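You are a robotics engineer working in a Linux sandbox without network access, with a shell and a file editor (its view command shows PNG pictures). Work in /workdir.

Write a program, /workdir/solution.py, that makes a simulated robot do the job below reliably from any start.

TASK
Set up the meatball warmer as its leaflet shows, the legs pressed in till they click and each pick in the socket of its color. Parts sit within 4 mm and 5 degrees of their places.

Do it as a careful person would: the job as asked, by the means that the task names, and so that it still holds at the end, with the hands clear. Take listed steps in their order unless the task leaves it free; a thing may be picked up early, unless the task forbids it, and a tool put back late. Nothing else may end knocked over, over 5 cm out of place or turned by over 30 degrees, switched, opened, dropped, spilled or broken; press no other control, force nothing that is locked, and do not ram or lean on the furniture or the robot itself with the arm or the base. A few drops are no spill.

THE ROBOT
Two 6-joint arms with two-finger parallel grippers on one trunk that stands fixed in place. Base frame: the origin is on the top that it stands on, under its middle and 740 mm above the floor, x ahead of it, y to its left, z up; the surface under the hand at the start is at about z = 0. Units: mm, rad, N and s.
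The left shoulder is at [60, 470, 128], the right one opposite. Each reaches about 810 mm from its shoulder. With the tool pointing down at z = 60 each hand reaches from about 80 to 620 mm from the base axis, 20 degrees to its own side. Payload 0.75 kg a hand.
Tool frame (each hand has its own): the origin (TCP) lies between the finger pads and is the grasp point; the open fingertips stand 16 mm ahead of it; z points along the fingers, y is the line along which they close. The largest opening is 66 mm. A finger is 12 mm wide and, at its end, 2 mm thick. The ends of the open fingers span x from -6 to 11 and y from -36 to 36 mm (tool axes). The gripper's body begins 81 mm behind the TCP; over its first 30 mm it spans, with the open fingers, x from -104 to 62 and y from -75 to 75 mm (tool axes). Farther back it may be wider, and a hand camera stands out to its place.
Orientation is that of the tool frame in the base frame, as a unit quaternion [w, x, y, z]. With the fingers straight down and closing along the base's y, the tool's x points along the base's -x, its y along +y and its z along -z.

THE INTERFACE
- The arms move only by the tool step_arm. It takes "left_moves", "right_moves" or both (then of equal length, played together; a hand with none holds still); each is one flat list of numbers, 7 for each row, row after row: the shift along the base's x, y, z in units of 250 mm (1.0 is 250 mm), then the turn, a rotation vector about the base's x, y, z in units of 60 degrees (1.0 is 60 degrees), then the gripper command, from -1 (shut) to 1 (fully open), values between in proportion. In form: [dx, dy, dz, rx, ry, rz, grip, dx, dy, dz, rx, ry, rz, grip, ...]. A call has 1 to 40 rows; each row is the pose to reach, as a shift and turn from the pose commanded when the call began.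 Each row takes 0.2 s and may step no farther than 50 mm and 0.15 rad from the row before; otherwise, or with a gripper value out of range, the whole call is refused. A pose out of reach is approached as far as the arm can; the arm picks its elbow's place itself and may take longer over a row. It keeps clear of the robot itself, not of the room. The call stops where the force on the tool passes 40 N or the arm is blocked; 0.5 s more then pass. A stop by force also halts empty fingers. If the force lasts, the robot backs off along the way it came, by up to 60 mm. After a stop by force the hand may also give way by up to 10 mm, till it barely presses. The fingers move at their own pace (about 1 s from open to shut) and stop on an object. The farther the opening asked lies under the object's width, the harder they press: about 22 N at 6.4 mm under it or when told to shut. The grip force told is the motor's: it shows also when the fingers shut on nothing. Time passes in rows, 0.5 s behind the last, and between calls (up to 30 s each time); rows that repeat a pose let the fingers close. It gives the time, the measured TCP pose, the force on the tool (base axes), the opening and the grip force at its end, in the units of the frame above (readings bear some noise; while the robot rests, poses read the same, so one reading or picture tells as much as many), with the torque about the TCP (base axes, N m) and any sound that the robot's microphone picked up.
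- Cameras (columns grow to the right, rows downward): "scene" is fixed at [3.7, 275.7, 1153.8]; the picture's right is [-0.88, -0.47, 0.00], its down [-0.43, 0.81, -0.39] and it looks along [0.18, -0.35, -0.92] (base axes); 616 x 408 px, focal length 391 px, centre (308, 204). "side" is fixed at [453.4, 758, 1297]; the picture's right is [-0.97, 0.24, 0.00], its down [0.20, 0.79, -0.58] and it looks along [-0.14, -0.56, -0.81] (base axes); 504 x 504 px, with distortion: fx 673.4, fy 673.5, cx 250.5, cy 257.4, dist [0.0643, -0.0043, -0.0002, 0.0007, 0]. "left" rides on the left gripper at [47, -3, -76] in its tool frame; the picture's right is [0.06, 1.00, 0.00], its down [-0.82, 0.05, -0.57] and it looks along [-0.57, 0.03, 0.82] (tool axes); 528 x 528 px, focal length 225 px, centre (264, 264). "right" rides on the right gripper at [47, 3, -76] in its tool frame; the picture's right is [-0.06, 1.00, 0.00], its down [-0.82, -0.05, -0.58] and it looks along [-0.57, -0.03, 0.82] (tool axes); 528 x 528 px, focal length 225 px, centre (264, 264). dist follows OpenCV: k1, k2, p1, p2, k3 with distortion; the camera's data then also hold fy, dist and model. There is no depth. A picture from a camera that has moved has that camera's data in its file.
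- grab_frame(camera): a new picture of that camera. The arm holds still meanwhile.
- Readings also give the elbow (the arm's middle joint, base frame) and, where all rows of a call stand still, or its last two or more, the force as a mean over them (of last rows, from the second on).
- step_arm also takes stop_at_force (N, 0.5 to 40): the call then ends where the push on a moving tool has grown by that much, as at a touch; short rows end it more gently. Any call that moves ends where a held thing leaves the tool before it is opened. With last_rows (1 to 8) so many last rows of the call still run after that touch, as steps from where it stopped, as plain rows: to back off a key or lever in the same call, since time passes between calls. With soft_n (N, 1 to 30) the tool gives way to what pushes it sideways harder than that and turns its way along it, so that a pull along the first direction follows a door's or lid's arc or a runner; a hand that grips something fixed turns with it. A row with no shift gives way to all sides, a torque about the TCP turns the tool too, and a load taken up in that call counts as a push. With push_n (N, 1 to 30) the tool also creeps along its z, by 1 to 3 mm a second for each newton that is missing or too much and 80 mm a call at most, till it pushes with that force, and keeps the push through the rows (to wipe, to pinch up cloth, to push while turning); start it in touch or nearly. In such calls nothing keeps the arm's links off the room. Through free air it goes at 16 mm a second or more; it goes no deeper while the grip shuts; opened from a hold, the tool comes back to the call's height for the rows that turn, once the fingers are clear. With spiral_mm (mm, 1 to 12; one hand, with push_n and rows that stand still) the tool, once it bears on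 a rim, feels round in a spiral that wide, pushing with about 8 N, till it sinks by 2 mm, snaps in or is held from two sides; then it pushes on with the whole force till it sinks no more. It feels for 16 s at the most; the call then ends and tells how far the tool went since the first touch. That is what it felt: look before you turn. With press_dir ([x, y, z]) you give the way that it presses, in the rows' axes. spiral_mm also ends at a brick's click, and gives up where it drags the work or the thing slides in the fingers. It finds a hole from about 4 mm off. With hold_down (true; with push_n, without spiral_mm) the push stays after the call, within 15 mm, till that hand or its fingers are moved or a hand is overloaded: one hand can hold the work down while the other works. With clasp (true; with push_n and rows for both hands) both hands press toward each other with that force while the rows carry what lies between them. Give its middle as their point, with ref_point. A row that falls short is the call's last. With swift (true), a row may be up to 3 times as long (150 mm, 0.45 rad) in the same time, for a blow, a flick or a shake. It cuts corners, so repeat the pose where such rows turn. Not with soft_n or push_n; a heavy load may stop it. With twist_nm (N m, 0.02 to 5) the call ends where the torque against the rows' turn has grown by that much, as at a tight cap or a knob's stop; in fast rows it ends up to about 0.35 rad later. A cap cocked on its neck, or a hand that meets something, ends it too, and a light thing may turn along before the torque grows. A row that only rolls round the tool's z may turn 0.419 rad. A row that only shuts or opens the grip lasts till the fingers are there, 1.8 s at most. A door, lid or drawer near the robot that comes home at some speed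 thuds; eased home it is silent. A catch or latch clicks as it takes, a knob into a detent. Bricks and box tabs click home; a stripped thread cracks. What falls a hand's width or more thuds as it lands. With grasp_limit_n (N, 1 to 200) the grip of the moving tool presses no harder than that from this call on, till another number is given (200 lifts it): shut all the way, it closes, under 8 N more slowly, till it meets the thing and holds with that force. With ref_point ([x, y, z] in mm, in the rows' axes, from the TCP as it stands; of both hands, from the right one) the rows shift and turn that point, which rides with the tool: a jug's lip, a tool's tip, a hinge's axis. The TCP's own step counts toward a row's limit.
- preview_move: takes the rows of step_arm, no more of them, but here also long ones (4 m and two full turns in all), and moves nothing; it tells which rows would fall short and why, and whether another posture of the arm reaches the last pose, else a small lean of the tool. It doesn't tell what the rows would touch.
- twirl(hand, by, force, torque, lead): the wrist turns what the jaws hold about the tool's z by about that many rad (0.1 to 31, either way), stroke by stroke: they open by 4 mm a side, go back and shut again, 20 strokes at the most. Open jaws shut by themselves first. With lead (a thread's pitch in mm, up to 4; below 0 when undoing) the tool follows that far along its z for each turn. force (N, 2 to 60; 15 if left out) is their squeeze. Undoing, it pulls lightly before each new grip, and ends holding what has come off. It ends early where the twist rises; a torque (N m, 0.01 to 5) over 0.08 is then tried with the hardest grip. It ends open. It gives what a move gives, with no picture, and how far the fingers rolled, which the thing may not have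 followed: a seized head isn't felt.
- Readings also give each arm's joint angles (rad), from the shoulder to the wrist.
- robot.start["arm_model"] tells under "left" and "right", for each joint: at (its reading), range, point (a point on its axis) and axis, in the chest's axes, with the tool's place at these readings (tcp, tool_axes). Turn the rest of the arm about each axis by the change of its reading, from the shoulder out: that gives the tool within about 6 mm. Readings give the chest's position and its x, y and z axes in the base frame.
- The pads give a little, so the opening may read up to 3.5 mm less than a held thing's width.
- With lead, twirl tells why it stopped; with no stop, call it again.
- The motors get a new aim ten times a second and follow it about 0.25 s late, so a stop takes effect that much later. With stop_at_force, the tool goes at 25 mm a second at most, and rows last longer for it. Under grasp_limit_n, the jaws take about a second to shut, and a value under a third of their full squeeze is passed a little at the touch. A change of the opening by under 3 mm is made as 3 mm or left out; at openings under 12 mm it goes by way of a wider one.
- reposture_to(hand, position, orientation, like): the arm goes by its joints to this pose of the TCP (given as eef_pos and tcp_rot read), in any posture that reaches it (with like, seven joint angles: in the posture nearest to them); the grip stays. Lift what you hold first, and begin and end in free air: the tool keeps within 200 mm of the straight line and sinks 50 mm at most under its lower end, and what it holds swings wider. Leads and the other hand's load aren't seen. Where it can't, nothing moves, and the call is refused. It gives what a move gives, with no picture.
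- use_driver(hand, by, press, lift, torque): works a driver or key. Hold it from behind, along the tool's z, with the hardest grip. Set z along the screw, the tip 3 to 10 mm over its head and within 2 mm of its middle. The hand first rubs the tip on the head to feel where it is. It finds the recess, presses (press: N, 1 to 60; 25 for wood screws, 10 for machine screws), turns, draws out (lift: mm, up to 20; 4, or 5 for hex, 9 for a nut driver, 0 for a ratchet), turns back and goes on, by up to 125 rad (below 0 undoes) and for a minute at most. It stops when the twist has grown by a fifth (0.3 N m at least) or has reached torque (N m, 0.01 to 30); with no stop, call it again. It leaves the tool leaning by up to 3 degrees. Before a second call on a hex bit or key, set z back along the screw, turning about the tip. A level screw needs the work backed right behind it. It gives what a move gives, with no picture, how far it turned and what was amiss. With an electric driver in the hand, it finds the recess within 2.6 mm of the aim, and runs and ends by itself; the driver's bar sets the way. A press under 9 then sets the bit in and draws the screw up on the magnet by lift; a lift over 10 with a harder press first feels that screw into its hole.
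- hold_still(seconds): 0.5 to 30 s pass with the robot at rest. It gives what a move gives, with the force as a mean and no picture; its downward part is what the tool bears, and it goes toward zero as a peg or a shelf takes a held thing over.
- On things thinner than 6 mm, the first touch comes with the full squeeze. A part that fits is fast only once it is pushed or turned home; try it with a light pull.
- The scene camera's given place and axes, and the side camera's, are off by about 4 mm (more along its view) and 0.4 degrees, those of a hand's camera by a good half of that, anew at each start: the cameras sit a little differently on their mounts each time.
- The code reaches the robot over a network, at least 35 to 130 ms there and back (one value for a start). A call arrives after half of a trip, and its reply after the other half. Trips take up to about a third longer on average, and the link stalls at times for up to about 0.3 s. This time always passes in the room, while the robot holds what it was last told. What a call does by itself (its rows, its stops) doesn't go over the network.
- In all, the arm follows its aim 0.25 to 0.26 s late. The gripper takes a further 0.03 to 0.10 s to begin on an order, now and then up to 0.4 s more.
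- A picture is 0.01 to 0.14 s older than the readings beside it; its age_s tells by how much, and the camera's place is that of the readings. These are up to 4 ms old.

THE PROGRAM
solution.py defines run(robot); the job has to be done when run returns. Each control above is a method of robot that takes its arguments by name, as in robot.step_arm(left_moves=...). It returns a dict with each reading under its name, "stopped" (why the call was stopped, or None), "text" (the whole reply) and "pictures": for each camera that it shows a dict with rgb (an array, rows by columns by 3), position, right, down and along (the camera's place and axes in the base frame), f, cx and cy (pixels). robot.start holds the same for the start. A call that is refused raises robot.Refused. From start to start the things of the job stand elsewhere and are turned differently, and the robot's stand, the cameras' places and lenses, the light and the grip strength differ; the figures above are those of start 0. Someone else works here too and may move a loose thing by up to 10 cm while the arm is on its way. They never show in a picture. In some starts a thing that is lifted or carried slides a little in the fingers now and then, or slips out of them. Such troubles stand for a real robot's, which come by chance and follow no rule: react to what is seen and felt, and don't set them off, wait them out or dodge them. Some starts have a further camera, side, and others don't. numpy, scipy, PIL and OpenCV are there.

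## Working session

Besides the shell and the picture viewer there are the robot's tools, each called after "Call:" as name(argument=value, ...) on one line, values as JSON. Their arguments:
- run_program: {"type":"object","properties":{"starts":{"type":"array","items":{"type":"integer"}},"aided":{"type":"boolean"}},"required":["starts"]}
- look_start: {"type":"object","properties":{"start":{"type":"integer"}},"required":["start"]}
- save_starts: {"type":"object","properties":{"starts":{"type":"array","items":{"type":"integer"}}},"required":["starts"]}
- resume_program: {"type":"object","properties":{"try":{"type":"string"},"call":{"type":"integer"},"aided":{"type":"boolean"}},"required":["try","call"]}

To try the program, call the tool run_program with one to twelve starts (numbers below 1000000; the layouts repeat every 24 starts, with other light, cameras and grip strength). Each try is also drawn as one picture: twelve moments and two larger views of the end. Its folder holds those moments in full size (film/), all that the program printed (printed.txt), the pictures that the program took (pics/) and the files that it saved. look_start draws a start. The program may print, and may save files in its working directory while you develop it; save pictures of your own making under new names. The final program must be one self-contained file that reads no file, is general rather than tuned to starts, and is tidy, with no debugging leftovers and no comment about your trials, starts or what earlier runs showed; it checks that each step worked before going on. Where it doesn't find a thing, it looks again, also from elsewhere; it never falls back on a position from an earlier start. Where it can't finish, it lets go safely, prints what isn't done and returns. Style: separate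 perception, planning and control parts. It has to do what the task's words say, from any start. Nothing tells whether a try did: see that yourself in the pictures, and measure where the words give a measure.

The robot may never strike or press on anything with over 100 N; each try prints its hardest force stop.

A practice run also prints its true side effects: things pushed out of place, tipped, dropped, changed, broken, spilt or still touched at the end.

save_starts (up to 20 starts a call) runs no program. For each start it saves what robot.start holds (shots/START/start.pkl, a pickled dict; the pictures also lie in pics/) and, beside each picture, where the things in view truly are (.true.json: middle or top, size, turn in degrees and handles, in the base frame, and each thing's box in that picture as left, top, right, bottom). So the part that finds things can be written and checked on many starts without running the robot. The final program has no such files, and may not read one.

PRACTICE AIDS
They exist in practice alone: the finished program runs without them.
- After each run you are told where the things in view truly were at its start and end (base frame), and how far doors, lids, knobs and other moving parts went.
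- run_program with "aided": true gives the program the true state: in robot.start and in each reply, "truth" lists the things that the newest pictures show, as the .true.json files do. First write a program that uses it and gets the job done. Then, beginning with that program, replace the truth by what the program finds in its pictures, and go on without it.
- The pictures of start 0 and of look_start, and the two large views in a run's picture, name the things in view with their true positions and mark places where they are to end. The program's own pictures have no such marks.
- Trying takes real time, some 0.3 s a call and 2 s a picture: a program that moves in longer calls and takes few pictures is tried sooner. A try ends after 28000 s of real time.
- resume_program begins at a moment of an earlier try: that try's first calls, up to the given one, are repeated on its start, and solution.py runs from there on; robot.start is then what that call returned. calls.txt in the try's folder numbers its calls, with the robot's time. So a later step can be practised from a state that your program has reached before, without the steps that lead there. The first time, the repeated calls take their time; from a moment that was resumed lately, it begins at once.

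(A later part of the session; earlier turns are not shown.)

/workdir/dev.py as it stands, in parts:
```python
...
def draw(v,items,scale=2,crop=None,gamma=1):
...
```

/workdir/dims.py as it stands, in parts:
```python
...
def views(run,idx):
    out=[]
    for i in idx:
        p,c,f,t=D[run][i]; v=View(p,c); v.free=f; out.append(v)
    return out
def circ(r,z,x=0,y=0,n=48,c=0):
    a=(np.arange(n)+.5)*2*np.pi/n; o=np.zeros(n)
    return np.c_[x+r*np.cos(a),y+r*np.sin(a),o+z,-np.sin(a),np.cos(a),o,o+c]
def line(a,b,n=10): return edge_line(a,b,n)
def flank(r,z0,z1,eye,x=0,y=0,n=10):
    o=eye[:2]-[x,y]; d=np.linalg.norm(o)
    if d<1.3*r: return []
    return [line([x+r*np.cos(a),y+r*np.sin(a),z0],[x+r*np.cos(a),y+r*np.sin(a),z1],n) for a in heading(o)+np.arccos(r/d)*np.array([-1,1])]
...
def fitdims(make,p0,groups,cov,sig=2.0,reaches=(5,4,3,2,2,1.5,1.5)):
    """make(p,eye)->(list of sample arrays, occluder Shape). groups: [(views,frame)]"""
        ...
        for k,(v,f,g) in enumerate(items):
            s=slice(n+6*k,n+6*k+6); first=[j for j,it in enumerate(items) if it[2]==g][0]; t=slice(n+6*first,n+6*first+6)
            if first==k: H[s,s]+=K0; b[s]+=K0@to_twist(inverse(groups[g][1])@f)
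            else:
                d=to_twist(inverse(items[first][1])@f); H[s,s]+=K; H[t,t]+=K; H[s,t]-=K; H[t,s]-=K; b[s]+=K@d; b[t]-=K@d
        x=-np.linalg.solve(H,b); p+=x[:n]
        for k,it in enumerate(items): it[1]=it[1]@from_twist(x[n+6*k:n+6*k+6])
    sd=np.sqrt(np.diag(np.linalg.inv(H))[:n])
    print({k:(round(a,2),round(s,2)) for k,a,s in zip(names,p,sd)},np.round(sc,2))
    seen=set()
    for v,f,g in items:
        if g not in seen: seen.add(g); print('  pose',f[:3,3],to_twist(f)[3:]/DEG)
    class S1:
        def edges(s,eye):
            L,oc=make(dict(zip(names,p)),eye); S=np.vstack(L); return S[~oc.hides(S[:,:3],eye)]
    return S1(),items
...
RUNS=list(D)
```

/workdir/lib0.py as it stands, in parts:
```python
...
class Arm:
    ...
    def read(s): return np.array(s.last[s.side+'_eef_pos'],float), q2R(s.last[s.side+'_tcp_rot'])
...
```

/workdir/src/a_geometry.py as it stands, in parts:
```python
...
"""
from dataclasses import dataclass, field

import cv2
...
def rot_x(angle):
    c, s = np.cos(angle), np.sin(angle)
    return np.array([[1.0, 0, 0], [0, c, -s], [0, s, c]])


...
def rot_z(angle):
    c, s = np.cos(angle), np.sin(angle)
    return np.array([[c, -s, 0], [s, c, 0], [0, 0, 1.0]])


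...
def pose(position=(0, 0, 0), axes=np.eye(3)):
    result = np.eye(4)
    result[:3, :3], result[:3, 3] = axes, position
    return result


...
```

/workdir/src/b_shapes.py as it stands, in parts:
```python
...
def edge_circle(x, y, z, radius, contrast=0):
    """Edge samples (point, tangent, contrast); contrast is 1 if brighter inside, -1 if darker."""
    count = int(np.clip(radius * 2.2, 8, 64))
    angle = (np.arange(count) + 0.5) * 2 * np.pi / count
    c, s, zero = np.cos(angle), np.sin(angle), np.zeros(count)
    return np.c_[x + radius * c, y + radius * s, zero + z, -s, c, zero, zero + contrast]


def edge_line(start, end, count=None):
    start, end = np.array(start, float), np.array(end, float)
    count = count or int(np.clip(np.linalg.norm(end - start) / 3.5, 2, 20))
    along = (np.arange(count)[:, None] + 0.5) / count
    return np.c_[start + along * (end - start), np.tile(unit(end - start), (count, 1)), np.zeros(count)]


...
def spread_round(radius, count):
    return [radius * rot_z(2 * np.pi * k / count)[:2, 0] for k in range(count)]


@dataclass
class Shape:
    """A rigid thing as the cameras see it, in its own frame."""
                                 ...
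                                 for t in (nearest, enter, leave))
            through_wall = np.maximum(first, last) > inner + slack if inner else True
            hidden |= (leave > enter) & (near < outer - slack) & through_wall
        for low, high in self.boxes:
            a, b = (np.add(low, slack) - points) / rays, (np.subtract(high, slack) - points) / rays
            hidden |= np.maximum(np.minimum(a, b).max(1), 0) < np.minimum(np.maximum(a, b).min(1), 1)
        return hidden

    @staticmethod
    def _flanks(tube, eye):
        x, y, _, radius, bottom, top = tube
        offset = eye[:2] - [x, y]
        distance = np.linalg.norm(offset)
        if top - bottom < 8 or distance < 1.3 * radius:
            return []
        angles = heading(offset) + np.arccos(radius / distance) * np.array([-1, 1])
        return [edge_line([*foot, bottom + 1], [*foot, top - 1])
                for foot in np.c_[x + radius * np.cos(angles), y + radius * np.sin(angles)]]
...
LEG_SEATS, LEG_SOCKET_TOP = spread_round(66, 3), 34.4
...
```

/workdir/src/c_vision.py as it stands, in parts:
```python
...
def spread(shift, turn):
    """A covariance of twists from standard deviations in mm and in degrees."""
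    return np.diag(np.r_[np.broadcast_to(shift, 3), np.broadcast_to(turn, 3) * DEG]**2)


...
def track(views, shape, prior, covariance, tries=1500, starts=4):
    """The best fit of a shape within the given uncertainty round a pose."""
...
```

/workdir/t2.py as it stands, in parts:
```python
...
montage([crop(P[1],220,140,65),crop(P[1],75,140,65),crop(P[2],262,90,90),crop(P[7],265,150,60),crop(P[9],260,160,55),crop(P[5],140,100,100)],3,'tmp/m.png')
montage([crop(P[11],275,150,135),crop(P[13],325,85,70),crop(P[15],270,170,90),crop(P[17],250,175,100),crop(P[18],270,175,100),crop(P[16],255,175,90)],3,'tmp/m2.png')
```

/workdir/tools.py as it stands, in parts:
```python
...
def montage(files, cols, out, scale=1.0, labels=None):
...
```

View /workdir/tmp/m.png

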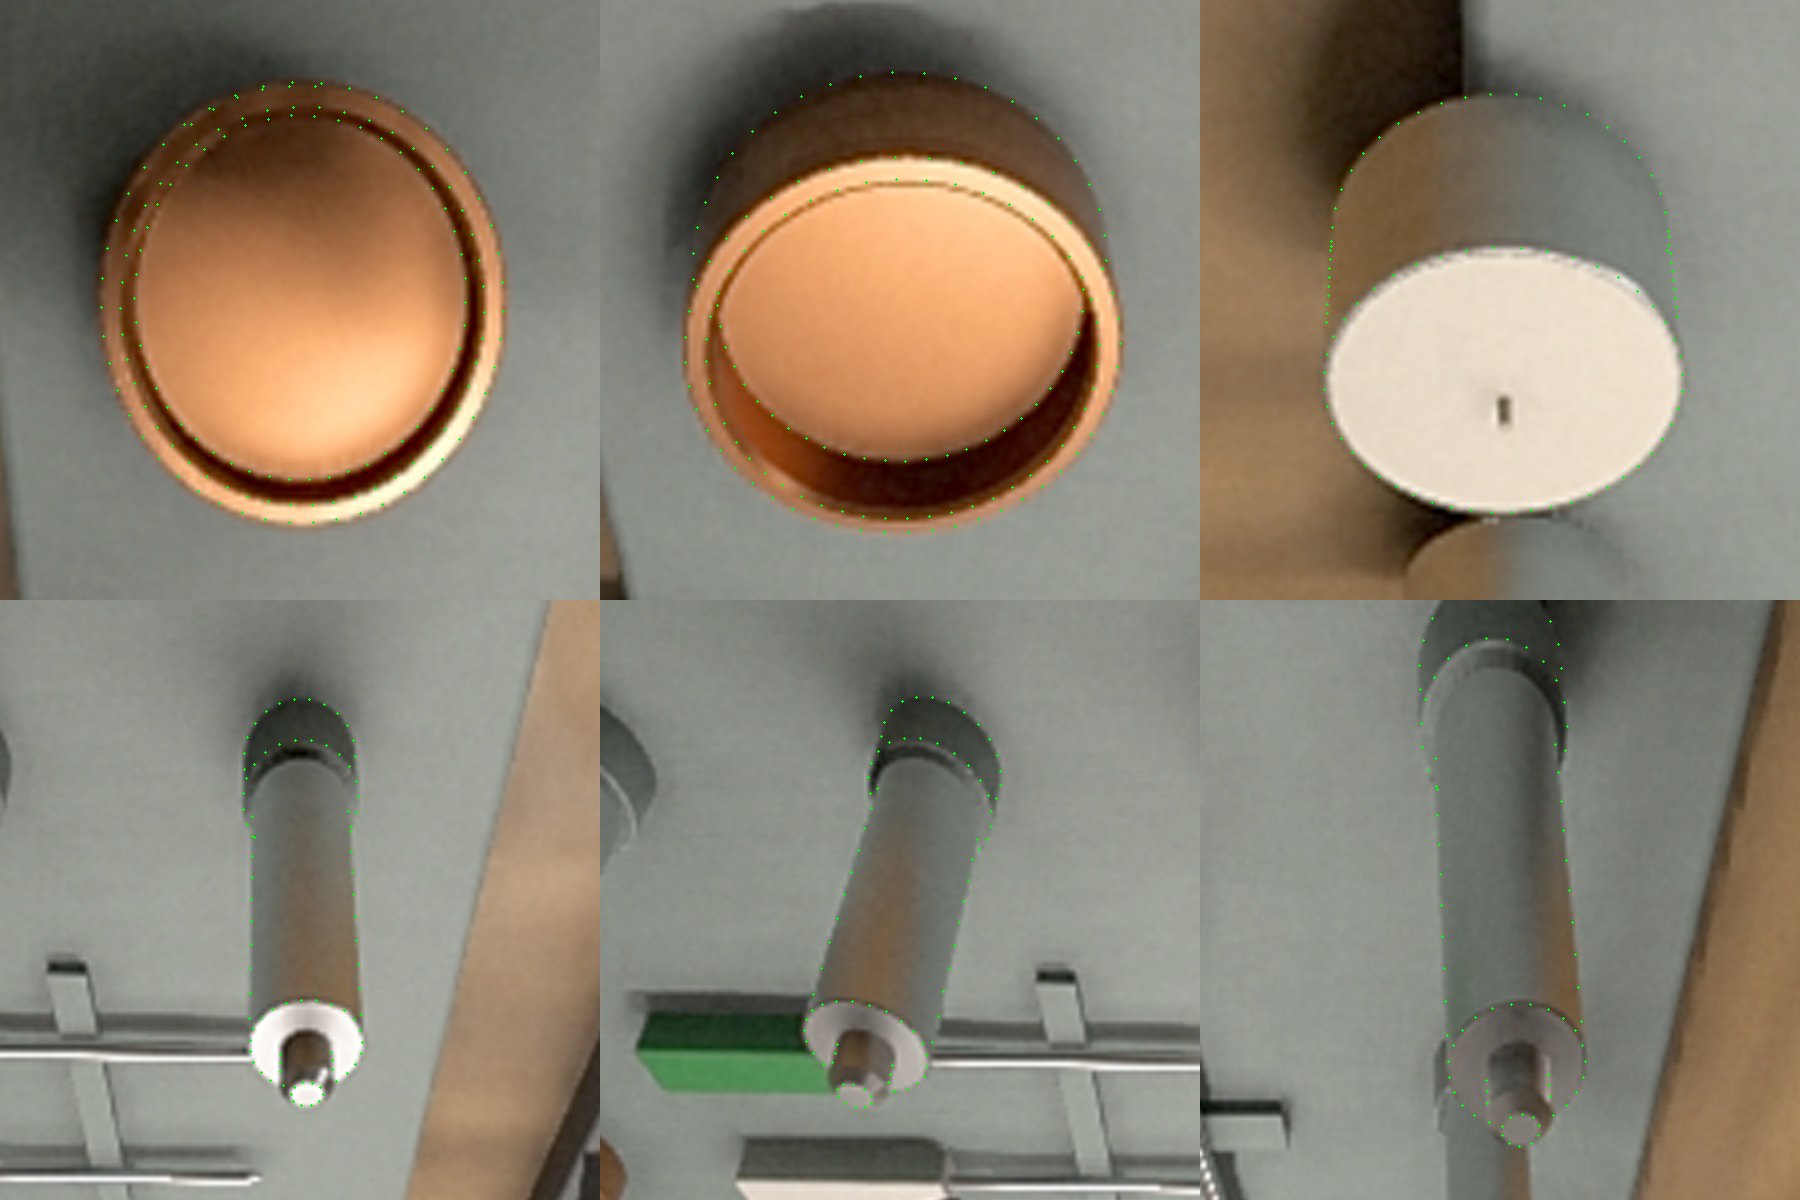

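```bash
cd /workdir; sed -i "s/{k:(round(a,2),round(s,2))/{k:(float(round(a,2)),float(round(s,2)))/" dims.py; cat > t4.py <<'E'
from dims import *
def ring(p,eye):
    L=[circ(p['R'],p['h'],n=64),circ(p['r'],p['h'],n=64),circ(p['r2'],0,n=64),circ(p['R'],0,n=64)]; T=[(0,0,p['r2'],p['R'],0,p['h']-.5)]
    for s in spread_round(p['L'],3):
        L+=[circ(p['Rl'],p['hl'],*s,n=20),circ(p['rl'],p['hl'],*s,n=14),circ(p['rh'],p['hh'],*s,n=14)]; T.append((*s,p['rh'],p['Rl'],0,p['hh']))
    return L,Shape(tubes=T)
best=None
V=views(RUNS[0],[10,11])
for yaw in range(0,120,5):
    f=pose([237,340,10],rot_z(yaw*DEG))
    class S0:
        def edges(s,eye): return np.vstack(ring(dict(R=60,h=9,r=42,r2=40,L=66,Rl=11,hl=7,rl=6,rh=4.5,hh=5),eye)[0][4:])
    t=track(V,S0(),f,spread([3,3,.3],[.1,.1,3])); 
    if best is None or t.score>best[0]: best=(t.score,yaw,t.frame)
print(best)
sh,it=fitdims(ring,dict(R=60,h=9,r=42,r2=40,L=66,Rl=11,hl=7,rl=6,rh=4.5,hh=5),[(views(r,[10,11,12,13]),best[2]) for r in RUNS],spread([3,3,.3],[.1,.1,3]))
ims=[draw(v,[(sh,f)],2,600,.7) for v,f,g in (it[1],it[3])]
def pot(p,eye):
    L=[circ(p['R'],p['h'],n=64,c=1),circ(p['r'],p['h'],n=64,c=-1),circ(p['Rb'],p['zb'],n=64),circ(p['rf'],p['zf'],n=64)]+flank(p['Rw'],15,60,eye)
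    B=[]
    for s in (1,-1):
        L+=[line([s*p['hx'],-p['hy']+2,p['hz']],[s*p['hx'],p['hy']-2,p['hz']])]+[line([s*60,t*p['hy'],p['hz']],[s*(p['hx']-2),t*p['hy'],p['hz']],6) for t in (1,-1)]
    return L,Shape(tubes=[(0,0,p['r'],p['R']-.5,p['zb'],p['h'])])
sh,it=fitdims(pot,dict(R=58,h=69,r=55,Rb=56,zb=5,rf=50,zf=6,Rw=58,hx=78,hy=17,hz=62),[(views(r,[16,17,18,14]),pose([432,280,10],rot_z(-90*DEG))) for r in RUNS],spread([3,3,.3],[.1,.1,3]))
ims+=[draw(v,[(sh,f)],3,600,.7) for v,f,g in (it[0],it[2])]
def lid(p,eye): return [circ(p['R'],p['z'],n=64),circ(p['rk'],p['top'],n=24),circ(p['Rk'],p['zk'],n=24)]+flank(p['Rk'],p['zk']+1,p['top']-3,eye,n=4),Shape(tubes=[(0,0,0,p['Rk'],p['zk'],p['top']-2)])
sh,it=fitdims(lid,dict(R=59,z=8,rk=11,top=42,Rk=13,zk=30),[(views(r,[14,15,18,10]),pose([312,180,10])) for r in RUNS],spread([3,3,.3],.1))
ims+=[draw(v,[(sh,f)],3,600,.7) for v,f,g in (it[0],it[1])]
montage(ims,3,'tmp/m.png')
def pick(p,eye):
    lo,hi=np.array([-p['w'],-p['w'],p['a']]),np.array([p['w'],p['w'],p['top']]); L=[]
    facing, corner = np.array([eye < [-6,-6,73], eye > [6,6,125]]), np.array([lo, hi])
    for along, a, b in ((0, 1, 2), (1, 2, 0), (2, 0, 1)):
        for i, j in ((0, 0), (0, 1), (1, 0), (1, 1)):
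            if facing[i, a] != facing[j, b]:
                ends = corner.copy(); ends[:, a], ends[:, b] = corner[i, a], corner[j, b]; L.append(line(*ends,12 if along==2 else 4))
    return L+flank(p['r'],6,68,eye),Shape(boxes=[(lo,hi)])
sh,it=fitdims(pick,dict(w=6,a=72,top=125,r=2),[(views(r,[3,4,5]),pose([x-2.5,-322+62,16],rot_x(90*DEG))) for r in RUNS for x in (314,354)],spread([3,.3,3],[.3,2,.1]))
montage([draw(v,[(sh,f)],2,600,.7) for v,f,g in it[:6]],3,'tmp/m2.png')
E
python3 t4.py
```

```text
(np.float64(0.5958650780294662), 30, array([[  0.92,  -0.39,  -0.  , 230.91],
       [  0.39,   0.92,   0.  , 335.88],
       [  0.  ,  -0.  ,   1.  ,  10.62],
       [  0.  ,   0.  ,   0.  ,   1.  ]]))
{'R': (60.34, 0.05), 'h': (8.8, 0.11), 'r': (41.88, 0.05), 'r2': (39.66, 0.06), 'L': (66.04, 0.06), 'Rl': (10.29, 0.02), 'hl': (8.73, 0.11), 'rl': (5.67, 0.02), 'rh': (4.21, 0.02), 'hh': (7.01, 0.12)} [0.64 0.67 0.65 0.65 0.53 0.64 0.61 0.62 0.52 0.6  0.57 0.6 ]
  pose [230.9  335.64  10.39] [-0.01  0.05 23.06]
  pose [231.45 336.14  10.38] [-0.03  0.01 23.27]
  pose [231.93 335.28  10.47] [ 0.01  0.02 23.01]
{'R': (57.48, 0.05), 'h': (69.35, 0.22), 'r': (54.94, 0.05), 'Rb': (56.0, 2.0), 'zb': (5.0, 2.0), 'rf': (50.01, 0.08), 'zf': (12.08, 0.28), 'Rw': (57.85, 0.08), 'hx': (77.44, 0.08), 'hy': (15.41, 0.07), 'hz': (60.02, 0.23)} [0.79 0.86 0.84 0.8  0.78 0.82 0.76 0.77 0.77 0.78 0.72 0.76]
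  pose [432.84 278.22   9.87] [ -0.05  -0.04 -89.6 ]
  pose [433.53 278.93  10.2 ] [ -0.    -0.09 -89.83]
  pose [433.98 277.57  10.03] [  0.04  -0.13 -90.15]
{'R': (58.85, 0.04), 'z': (9.13, 0.22), 'rk': (11.99, 0.04), 'top': (42.47, 0.22), 'Rk': (13.78, 0.04), 'zk': (30.33, 0.24)} [0.93 0.93 0.86 0.94 0.92 0.91 0.83 0.93 0.87 0.89 0.79 0.88]
  pose [312.7  178.61  10.03] [-0.08 -0.04  0.  ]
  pose [313.17 179.26  10.07] [-0.08 -0.04 -0.  ]
  pose [313.55 178.18   9.94] [-0.06 -0.08 -0.  ]
{'w': (5.75, 0.02), 'a': (73.28, 0.93), 'top': (126.35, 0.93), 'r': (1.47, 0.02)} [0.56 0.45 0.71 0.65 0.69 0.58 0.63 0.48 0.69 0.57 0.65 0.57 0.64 0.46 0.62 0.44 0.61 0.48]
  pose [ 310.83 -262.99   15.99] [90.04  0.21  0.2 ]
  pose [ 350.77 -263.24   16.05] [90.17  0.09  0.11]
  pose [ 311.22 -262.33   16.01] [90.23  0.38  0.34]
  pose [ 351.34 -258.01   16.01] [90.15  0.34  0.37]
  pose [ 311.06 -260.14   15.9 ] [90.06  0.11  0.08]
  pose [ 351.45 -259.22   16.  ] [90.04 -0.17 -0.15]
```

View /workdir/tmp/m.png

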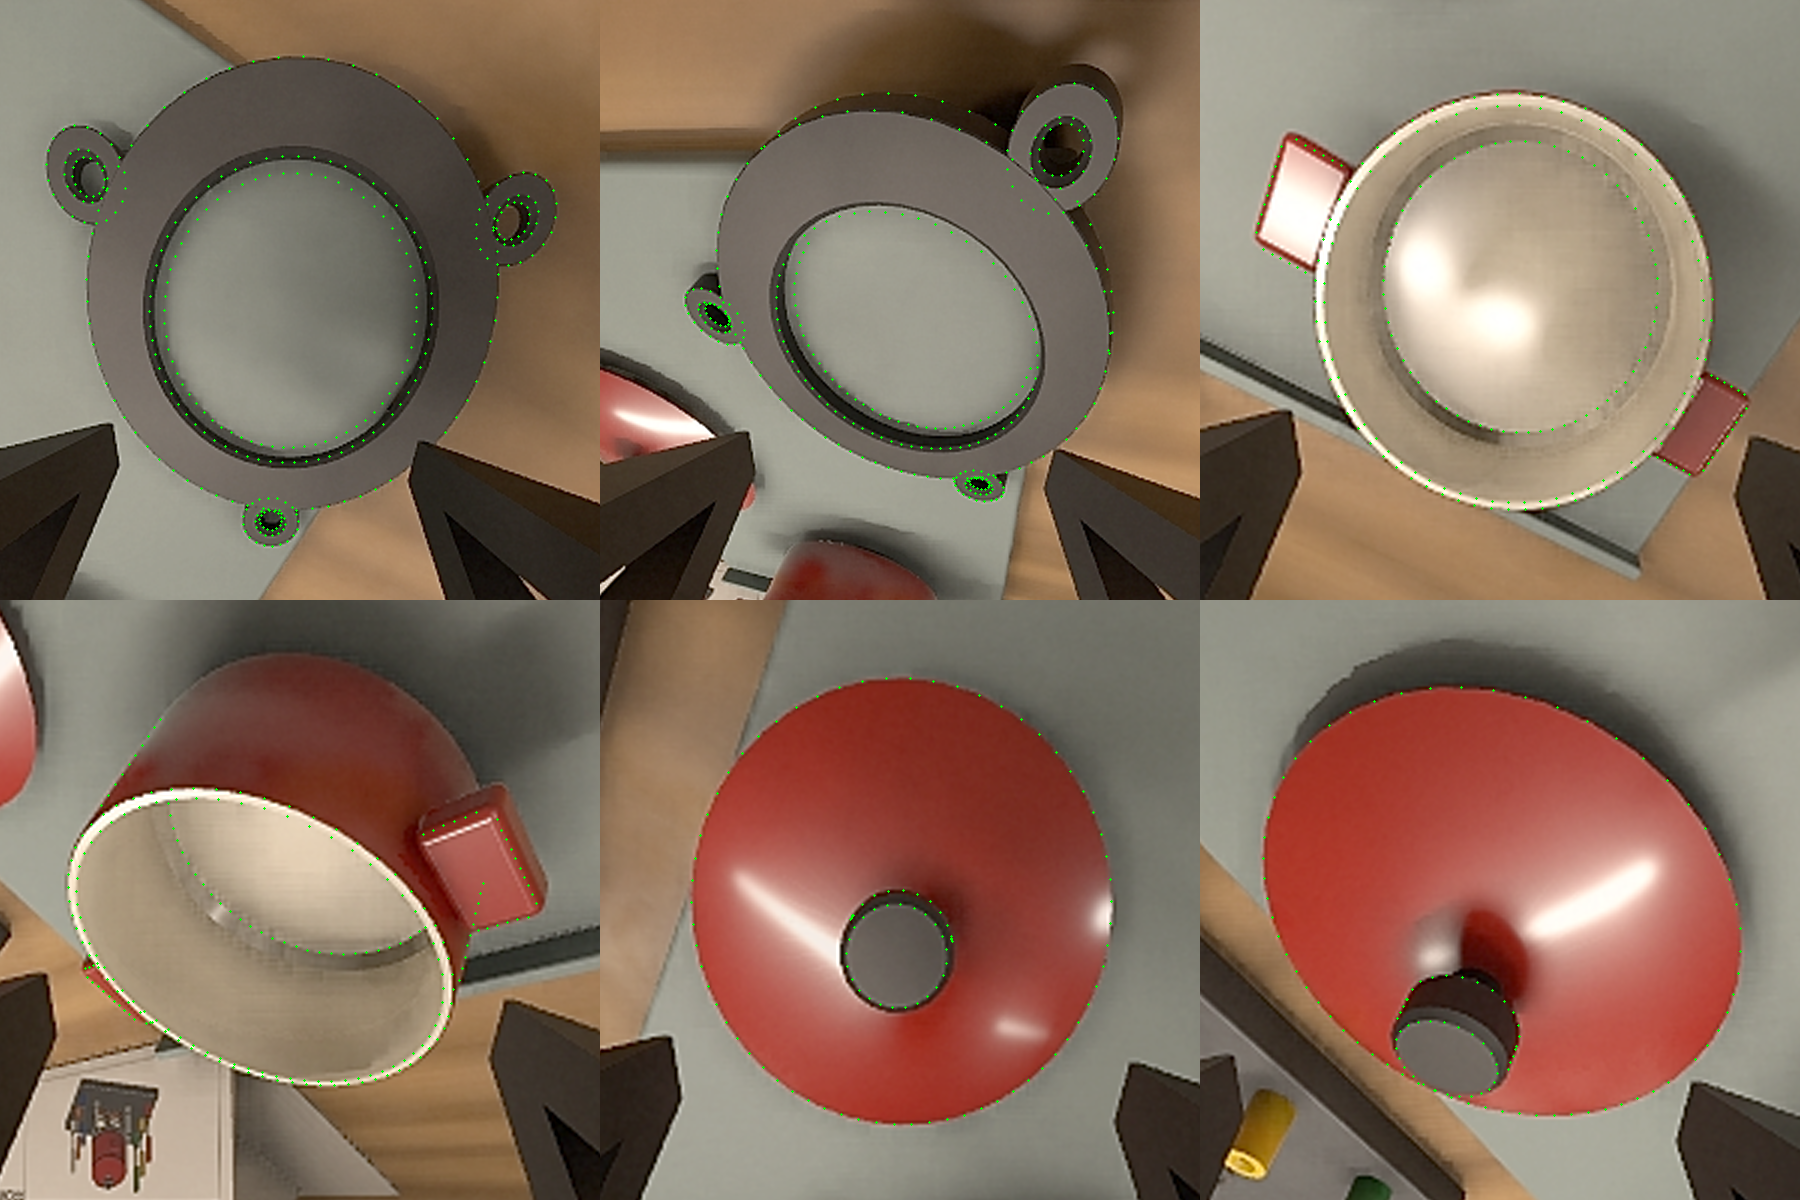

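View /workdir/tmp/m2.png

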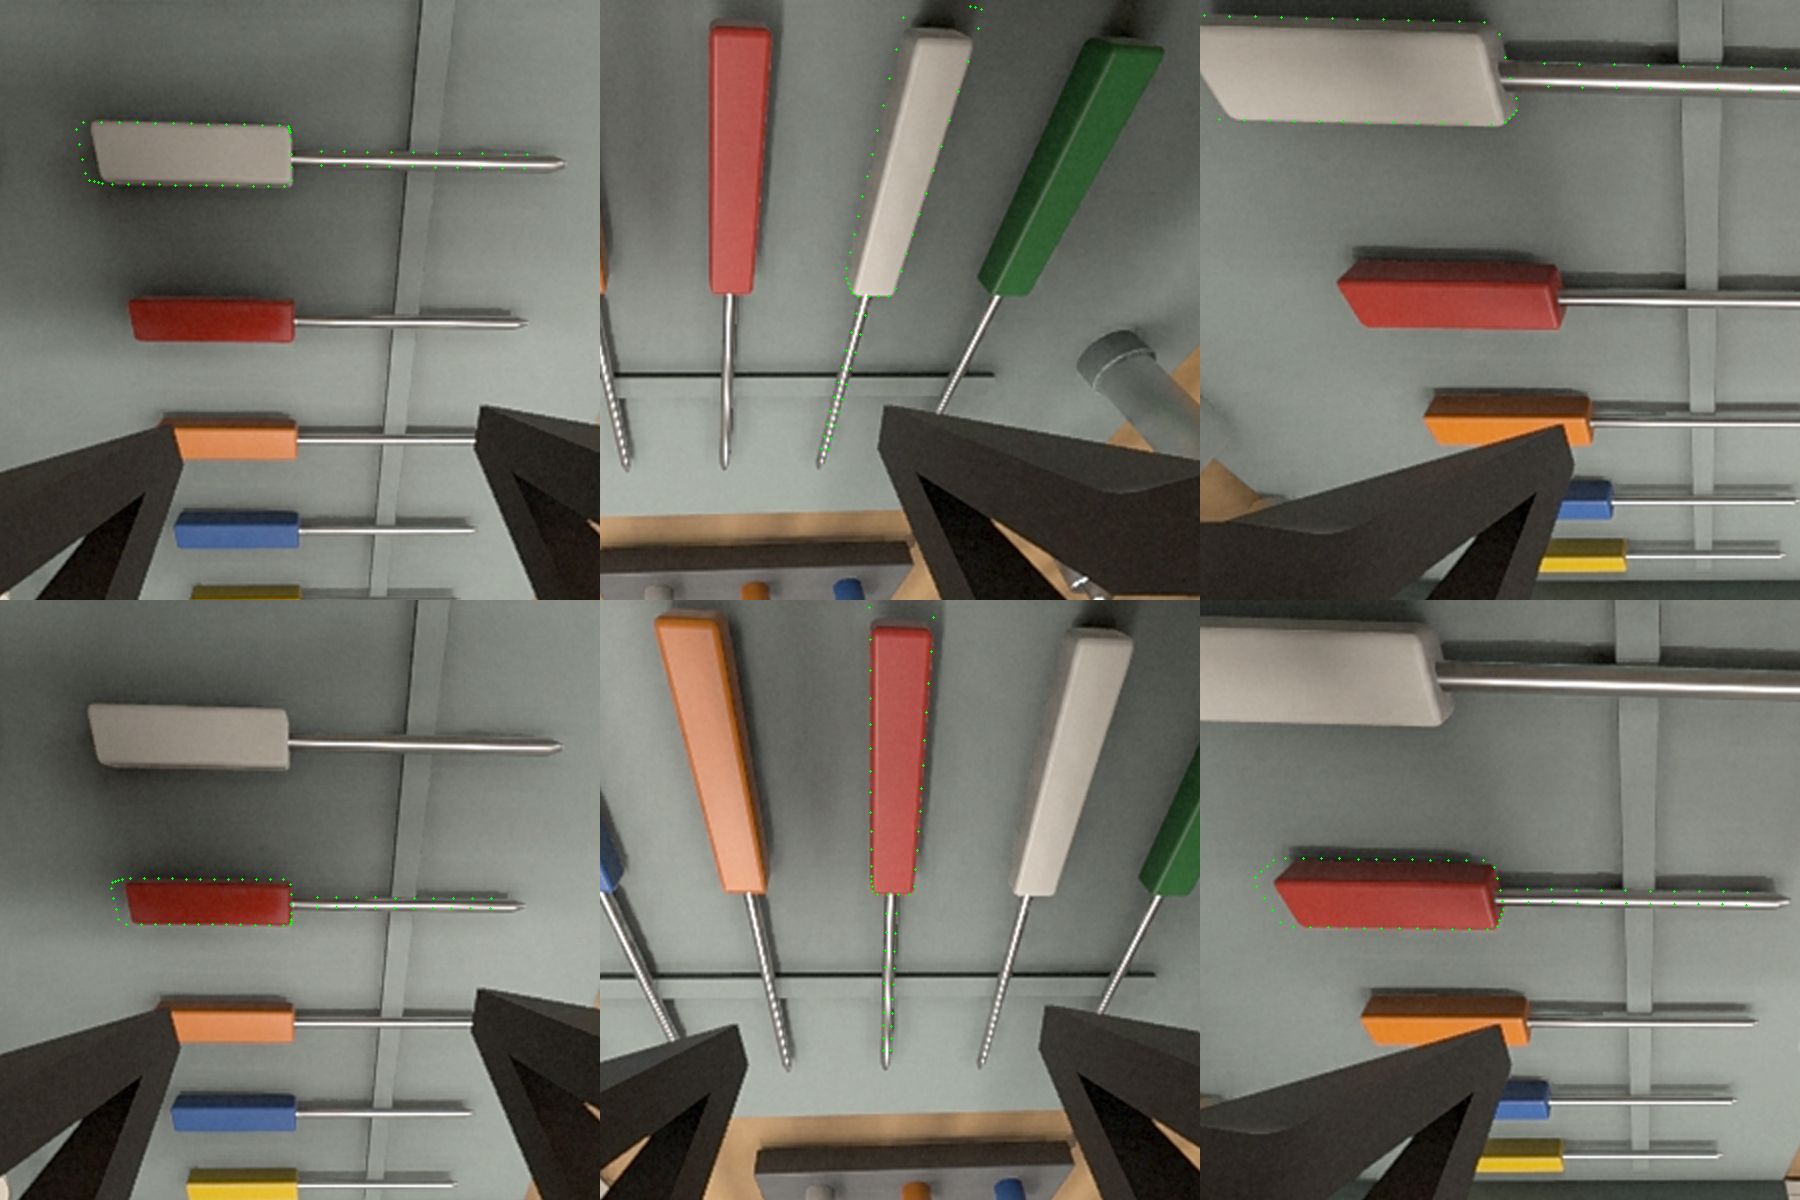

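```bash
cd /workdir; sed -n '/^def run/,$p' runs/006_start1/solution.py | head -50; ls runs/006_start1/pics | head -8; cat runs/006_start1/pics/$(ls runs/006_start1/pics | grep json | sed -n 6p); echo; head -12 runs/006_start1/calls.txt | cut -c1-200; df -h /workdir | tail -1; du -sh runs/*; python3 -c "
import pickle
L=pickle.load(open('runs/006_start1/log.pkl','rb'))
m=[e for e in L if e['kind']=='move'][3]['r']; print(list(m)); print(m['text'])"
```

```text
def run(robot):
    L=Arm(robot,'left'); Rr=Arm(robot,'right')
    rng=np.random.default_rng(1)
    def view(A,t,h,yaw,pitch,roll=0,tag=''):
        R=Rz(yaw)@Ry(-pitch)@Rx(roll)@DOWN
        d=R@np.array([-0.2,0,0.98])
        cam=np.array(t)-d*h
        p=cam-R@[47,0,-76]
        if p[2]<90: p[2]=90
        if not ok(A.side,p,R) or abs(ik(A.side,p,R)[0])>1.25 or ik(A.side,p,R)[2]<0.6: return False
        if A.go(p,R) is None: return False
        A.snap(tag); return True
    try:
        L.go([330,330,230],DOWN)
        for A,sg in ((Rr,1),(L,-1)):
            A.go([330,-sg*330,200],DOWN)
            A.go([330,-sg*100,200],DOWN)
            n=0
            while n<10:
                n+=view(A,[335+rng.uniform(-30,30),-50-sg*rng.uniform(-20,30),15],rng.uniform(170,290),sg*rng.uniform(-30,110),rng.uniform(-5,45),rng.uniform(-15,15),'board')
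            A.go([330,-sg*100,200],DOWN)
            for p,R in (([330,-sg*20,110],Rz(sg*30)@DOWN),([330,-sg*200,130],Rz(sg*90)@Ry(-55)@DOWN))[:2 if sg==1 else 1]:
                A.go(p,R); q0=ik(A.side,A.p,A.R); LOG.append(dict(kind='mark',tag='sweep'))
                for k in list(range(0,7))+list(range(6,-7,-1))+list(range(-6,3))+[2,2]:
                    A.go(*fk(A.side,q0+np.radians(0.3*k)*np.array([1,1,-1,1,1,1])),hold=0)
                LOG.append(dict(kind='mark',tag='end'))
            A.go([330,-sg*300,200],DOWN)
            A.go([330,-sg*300,200],Ry(25)@DOWN)
            for g in (0.5,0,-0.6,-1,1):
                A.go(A.p,g=g,hold=4); A.snap('fing')
            A.go([330,-sg*420,230],DOWN)
    finally: save()
000_left.json
000_left.png
000_right.json
000_right.png
000_scene.json
000_scene.png
000_side.json
000_side.png
{"position": [279.4, -86.5, 210.9], "right": [-0.4987, 0.865, -0.0559], "down": [0.6793, 0.4301, 0.5945], "along": [0.5383, 0.2585, -0.8021], "f": 224.9, "cx": 264.0, "cy": 264.0, "age_s": 0.042}
1 1.6 s step_arm
2 3.0 s step_arm
3 5.1 s step_arm
4 8.5 s step_arm
5 8.6 s grab_frame
6 11.2 s step_arm
7 11.3 s grab_frame
8 13.1 s step_arm
9 13.2 s grab_frame
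10 14.6 s step_arm
11 14.7 s grab_frame
12 17.6 s step_arm
/dev/vda        252G  2.4G   79G   3% /
1.6M	runs/002_start1
7.8M	runs/004_start0
103M	runs/005_start0
101M	runs/005_start24
106M	runs/005_start48
42M	runs/006_start1
42M	runs/006_start3
40M	runs/006_start8
14M	runs/007_start0
['stopped', 'text', 'clock', 'left_eef_pos', 'left_tcp_rot', 'left_force', 'left_moment', 'left_width', 'left_gripper_force', 'left_joint angles', 'left_elbow', 'right_eef_pos', 'right_tcp_rot', 'right_force', 'right_moment', 'right_width', 'right_gripper_force', 'right_joint angles', 'right_elbow', "right joints allow a turn about the tool's z of", 'chest position', 'chest axes']
clock: 8.5
left_eef_pos: [329.6, 330.5, 230.0]
left_tcp_rot: [-0.003, 0.0, 1.0, 0.003]
left_force: [6.0, -2.6, 2.4]
left_moment: [0.03, 0.17, 0.03]
left_width: 66.0
left_gripper_force: 0.0
left_joint angles: [0.478, -0.18, 0.0, 1.765, -0.002, 1.564, 0.478]
left_elbow: [65.1, 467.9, 434.0]
right_eef_pos: [332.0, -88.6, 122.1]
right_tcp_rot: [-0.068, 0.777, -0.623, -0.063]
right_force: [1.0, 1.3, 3.2]
right_moment: [-0.25, 0.09, 0.03]
right_width: 66.0
right_gripper_force: 0.0
right_joint angles: [0.897, 0.319, 0.0, 1.508, 0.134, 1.183, -0.935]
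right_elbow: [153.9, -352.0, 394.1]
right joints allow a turn about the tool's z of: [4.014, -2.094]
chest position: [0.0, 0.2, 128.2]
chest axes: [[1.0, 0.0, 0.0], [0.0, 1.0, 0.0], [0.0, 0.0, 1.0]]
```

```bash
cd /workdir
cat > t4.py <<'E'
from dims import *
def ring(p,eye):
    L=[circ(p['R'],p['h'],n=64),circ(p['r'],p['h'],n=64),circ(p['r2'],p['zb'],n=64),circ(p['R'],p['zo'],n=64)]; T=[(0,0,p['r2'],p['R'],p['zb'],p['h']-1.5)]
    for s in spread_round(66,3):
        L+=[circ(10.3,8.8,*s,n=20),circ(5.7,8.8,*s,n=14),circ(p['rh'],p['hb'],*s,n=14),circ(10.3,p['zl'],*s,n=20)]; T.append((*s,p['rh'],10.3,0,7))
    return L,Shape(tubes=T)
sh,it=fitdims(ring,dict(R=60.3,h=9,r=43.5,r2=42,zb=1,zo=0,rh=4.2,hb=1,zl=0),[(views(r,[10,11,12,13]),pose([231.3,335.6,10],rot_z(23*DEG))) for r in RUNS],spread([1,1,.3],[.1,.1,1]))
ims=[draw(v,[(sh,f)],2,600,.7) for v,f,g in (it[1],it[3])]
def pot(p,eye):
    L=[circ(57.5,69,n=64,c=1),circ(55,69,n=64,c=-1),circ(p['Rb'],p['zb'],n=64)]+flank(57.85,18,60,eye)
    return L,Shape(tubes=[(0,0,55,57,20,69),(0,0,0,p['Rb']-.5,p['zb'],20)])
sh,it=fitdims(pot,dict(Rb=54,zb=9),[(views(r,[17,18,14,12,13]),pose([433.4,278.2,10],rot_z(-90*DEG))) for r in RUNS],spread([1,1,.3],[.1,.1,3]),4,(7,6,5,4,3,2,2))
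ims+=[draw(v,[(sh,f)],3,600,.7) for v,f,g in (it[0],it[3])]
def pick(p,eye):
    lo,hi=np.array([-p['w'],-p['w'],75]),np.array([p['w'],p['w'],p['top']]); L=[]
    facing, corner = np.array([eye < [-6,-6,75], eye > [6,6,125]]), np.array([lo, hi])
    for along, a, b in ((0, 1, 2), (1, 2, 0), (2, 0, 1)):
        for i, j in ((0, 0), (0, 1), (1, 0), (1, 1)):
            if facing[i, a] != facing[j, b]:
                ends = corner.copy(); ends[:, a], ends[:, b] = corner[i, a], corner[j, b]; L.append(line(*ends,12 if along==2 else 4))
    return L+flank(p['r'],6,72,eye),Shape(boxes=[(lo,hi)])
sh,it=fitdims(pick,dict(w=5.8,top=125,r=1.8),[(views(r,[3,4,5]),pose([x-2.5,-322+62,16],rot_x(90*DEG))) for r in RUNS for x in (314,354)],spread([3,.3,3],[.3,2,.1]))
ims+=[draw(v,[(sh,f)],3,600,.7) for v,f,g in it[3:5]]
montage(ims,3,'tmp/m.png')
E
python3 t4.py
```

```text
{'R': (60.25, 0.02), 'h': (9.07, 0.05), 'r': (43.84, 0.02), 'r2': (42.42, 0.03), 'zb': (1.86, 0.1), 'zo': (-0.4, 0.17), 'rh': (4.05, 0.05), 'hb': (2.06, 0.17), 'zl': (-0.36, 0.2)} [0.84 0.83 0.8  0.8  0.81 0.82 0.75 0.78 0.78 0.79 0.74 0.75]
  pose [230.81 335.59  10.25] [ 0.01  0.07 23.05]
  pose [231.36 336.07  10.29] [-0.02  0.01 23.26]
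  pose [231.85 335.28  10.34] [-0.    0.03 23.  ]
{'Rb': (56.91, 0.1), 'zb': (9.72, 0.16)} [0.86 0.84 0.79 0.72 0.6  0.83 0.81 0.75 0.65 0.53 0.79 0.77 0.72 0.57 0.48]
  pose [433.13 278.4   10.08] [ -0.04  -0.04 -90.01]
  pose [433.38 279.29  10.39] [  0.02  -0.08 -90.  ]
  pose [433.78 277.84  10.35] [  0.12  -0.13 -90.  ]
{'w': (5.74, 0.02), 'top': (124.05, 0.08), 'r': (1.42, 0.02)} [0.72 0.53 0.72 0.75 0.65 0.69 0.73 0.52 0.73 0.68 0.7  0.64 0.74 0.54 0.72 0.56 0.68 0.56]
  pose [ 310.74 -261.47   16.06] [90.07  0.24  0.21]
  pose [ 350.74 -261.48   15.94] [90.28  0.15  0.17]
  pose [ 311.25 -260.69   16.1 ] [90.14  0.38  0.35]
  pose [ 351.46 -260.44   15.99] [90.27  0.29  0.31]
  pose [ 311.12 -262.33   15.99] [90.02  0.09  0.07]
  pose [ 351.51 -262.4    15.87] [90.37 -0.13 -0.09]
```

View /workdir/tmp/m.png

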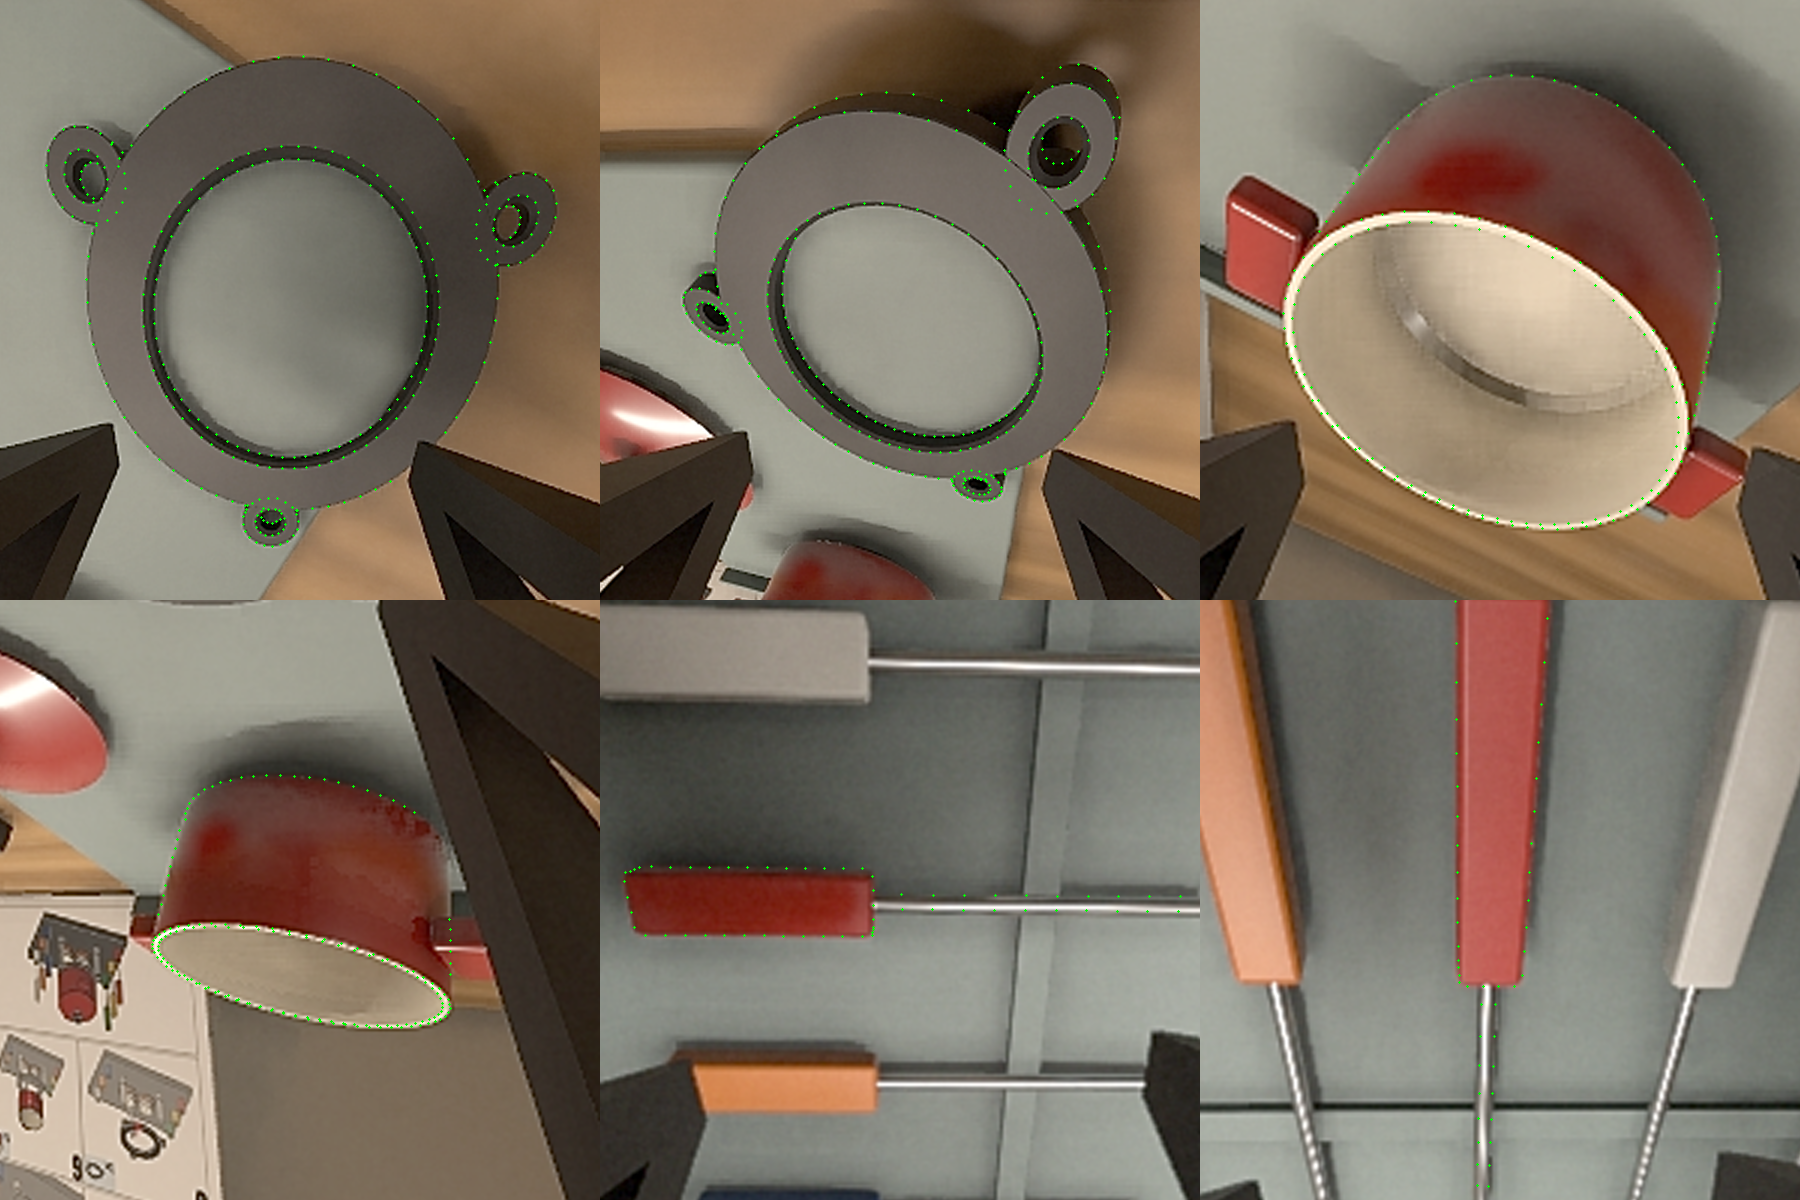

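```bash
cd /workdir; python3 - <<'E'
import re
s=open('src/b_shapes.py').read()
s=s.replace('''    @staticmethod
    def _flanks(tube, eye):''','''    def distance(self, points):
        """How far each point is from the thing; below zero inside it."""
        gaps = []
        for x, y, inner, outer, bottom, top in self.tubes:
            radius = np.hypot(points[:, 0] - x, points[:, 1] - y)
            gaps.append([np.maximum(radius - outer, inner - radius if inner else -outer),
                         np.maximum(bottom - points[:, 2], points[:, 2] - top), np.full(len(points), -1e3)])
        for low, high in self.boxes:
            gaps.append(np.maximum(low - points, points - high).T)
        gaps = np.array(gaps)
        return (np.sqrt((np.maximum(gaps, 0)**2).sum(1)) + np.minimum(gaps.max(1), 0)).min(0)

    @cached_property
    def skin(self):
        """Points spread over the thing's outside."""
        points = [edge_circle(x, y, z, outer)[::2, :3] for x, y, _, outer, bottom, top in self.tubes
                  for z in np.linspace(bottom, top, 2 + int((top - bottom) / 25))]
        for low, high in self.boxes:
            points.append(list(product(*(np.linspace(a, b, 3) for a, b in zip(low, high)))))
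        return np.vstack(points)

    @cached_property
    def centre(self):
        return (self.skin.min(0) + self.skin.max(0)) / 2

    @cached_property
    def radius(self):
        return np.linalg.norm(self.skin - self.centre, axis=1).max()

    @staticmethod
    def _flanks(tube, eye):''')
s=s.replace('''@dataclass
class Shape:''','''@dataclass(eq=False)
class Shape:''')
s+='''
TRAY_HALF, TRAY_TOP = np.array([170.0, 135.0]), 10.0
TRAY = Shape([edge_line([*(TRAY_HALF * a), TRAY_TOP], [*(TRAY_HALF * b), TRAY_TOP], 40)
              for a, b in (((1, 1), (-1, 1)), ((-1, 1), (-1, -1)), ((-1, -1), (1, -1)))])

CUP = Shape([edge_circle(0, 0, z, radius) for z, radius in ((13.6, 22.7), (13.3, 20.6), (4.3, 19.9), (0.3, 22.7))],
            [(0, 0, 19.9, 22.8, 6, 13.5), (0, 0, 19.9, 22.8, 0, 7), (0, 0, 0, 22.8, 0, 4.2)])
TEA_LIGHT = Shape([edge_circle(0, 0, 20.6, 18.9, 1), edge_circle(0, 0, 0, 18.9)], [(0, 0, 0, 18.9, 0, 20.6)])
LEG = Shape([edge_circle(0, 0, z, radius) for z, radius in ((70.6, 2), (62.5, 7.4), (10.5, 7.4))],
            [(0, 0, 0, 3.3, 61, 70), (0, 0, 0, 7.4, 10.5, 62.5), (0, 0, 0, 4.2, 0, 11)])
LID = Shape([edge_circle(0, 0, z, radius) for z, radius in ((9.1, 58.85), (42.4, 12), (30.3, 13.8))],
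            [(0, 0, 0, 13.8, 30, 40.5), (0, 0, 0, 58.5, 7, 9), (0, 0, 0, 53, 0, 7), (0, 0, 0, 42, 9, 15),
             (0, 0, 0, 24, 15, 21)])
POT = Shape([edge_circle(0, 0, 69.2, 57.5, 1), edge_circle(0, 0, 69.2, 55, -1), edge_circle(0, 0, 9.7, 56.9)],
            [(0, 0, 55, 57.8, 10, 69), (0, 0, 0, 56.8, 9.7, 12), (0, 0, 0, 41, 0, 7)],
            [((57, -15.6, 51), (77.8, 15.6, 60)), ((-77.8, -15.6, 51), (-57, 15.6, 60))])
PICK = Shape([], [(0, 0, 0, 1.6, 2, 76)], [((-5.75, -5.75, 75), (5.75, 5.75, 124.3))])


def ring_shape():
    shape = Shape([edge_circle(0, 0, z, radius) for z, radius in ((9, 60.25), (9, 43.8), (1.9, 42.4), (0, 60.25))],
                  [(0, 0, 42.4, 60.2, 0, 7.5)])
    for lug in LEG_SEATS:
        rim = edge_circle(*lug, 8.8, 10.3)
        shape.lines += [rim[np.linalg.norm(rim[:, :2], axis=1) > 61], edge_circle(*lug, 8.8, 5.7)]
        shape.tubes.append((*lug, 4.2, 10.3, 0, 7.5))
    return shape


RING = ring_shape()
'''
open('src/b_shapes.py','w').write(s)
s=open('src/a_geometry.py').read()
s=s.replace('''from dataclasses import dataclass, field
''','''from copy import copy
from dataclasses import dataclass, field
from functools import cached_property
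from itertools import product
''')
open('src/a_geometry.py','w').write(s)
E
cat > t5.py <<'E'
from dims import *
import sys
# trays: left and right outlines
for run in RUNS:
  for name,idx,c in (('R',[0,1,2,3,4,5,6,7,8,9],[336,-343]),('L',[10,11,12,13,14,15,16,17,18],[340,252])):
    def tray(p,eye): 
        h=p['hx']; w=p['hy']
        return [line([-h,-w,10],[-h,w,10],40),line([-h,w,10],[h-10,w,10],40),line([-h,-w,10],[h-10,-w,10],40),line([h,-w,p['lip']],[h,w,p['lip']],30),line([h-p['t'],-w,10],[h-p['t'],w,10],30)],Shape(boxes=[((0,0,-5),(1,1,-4))])
    if run==RUNS[0]:
        sh,it=fitdims(tray,dict(hx=168,hy=134,lip=22,t=6),[(views(run,idx),pose(c+[0]))],spread([6,6,.1],[.05,.05,.5]),5,(9,7,5,4,3,2,2))
        if name=='R': ims=[draw(v,[(sh,f)],1,None,.7) for v,f,g in (it[0],it[3],it[8])]
        else: ims+=[draw(v,[(sh,f)],1,None,.7) for v,f,g in (it[0],it[4],it[8])]
montage(ims,3,'tmp/m.png')
E
python3 t5.py
```

```text
{'hx': (168.76, 0.36), 'hy': (134.81, 0.13), 'lip': (18.44, 0.41), 't': (12.26, 0.68)} [0.78 0.79 0.73 0.52 0.65 0.85 0.31 0.51 0.47 0.51]
  pose [ 347.8  -357.36   -0.02] [-0.01 -0.04 -0.15]
{'hx': (165.8, 0.23), 'hy': (133.71, 0.24), 'lip': (22.73, 0.39), 't': (1.97, 0.48)} [0.53 0.47 0.31 0.47 0.2  0.27 0.41 0.39 0.37]
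  pose [345.84 243.58  -0.09] [-0.04  0.05 -0.  ]
```

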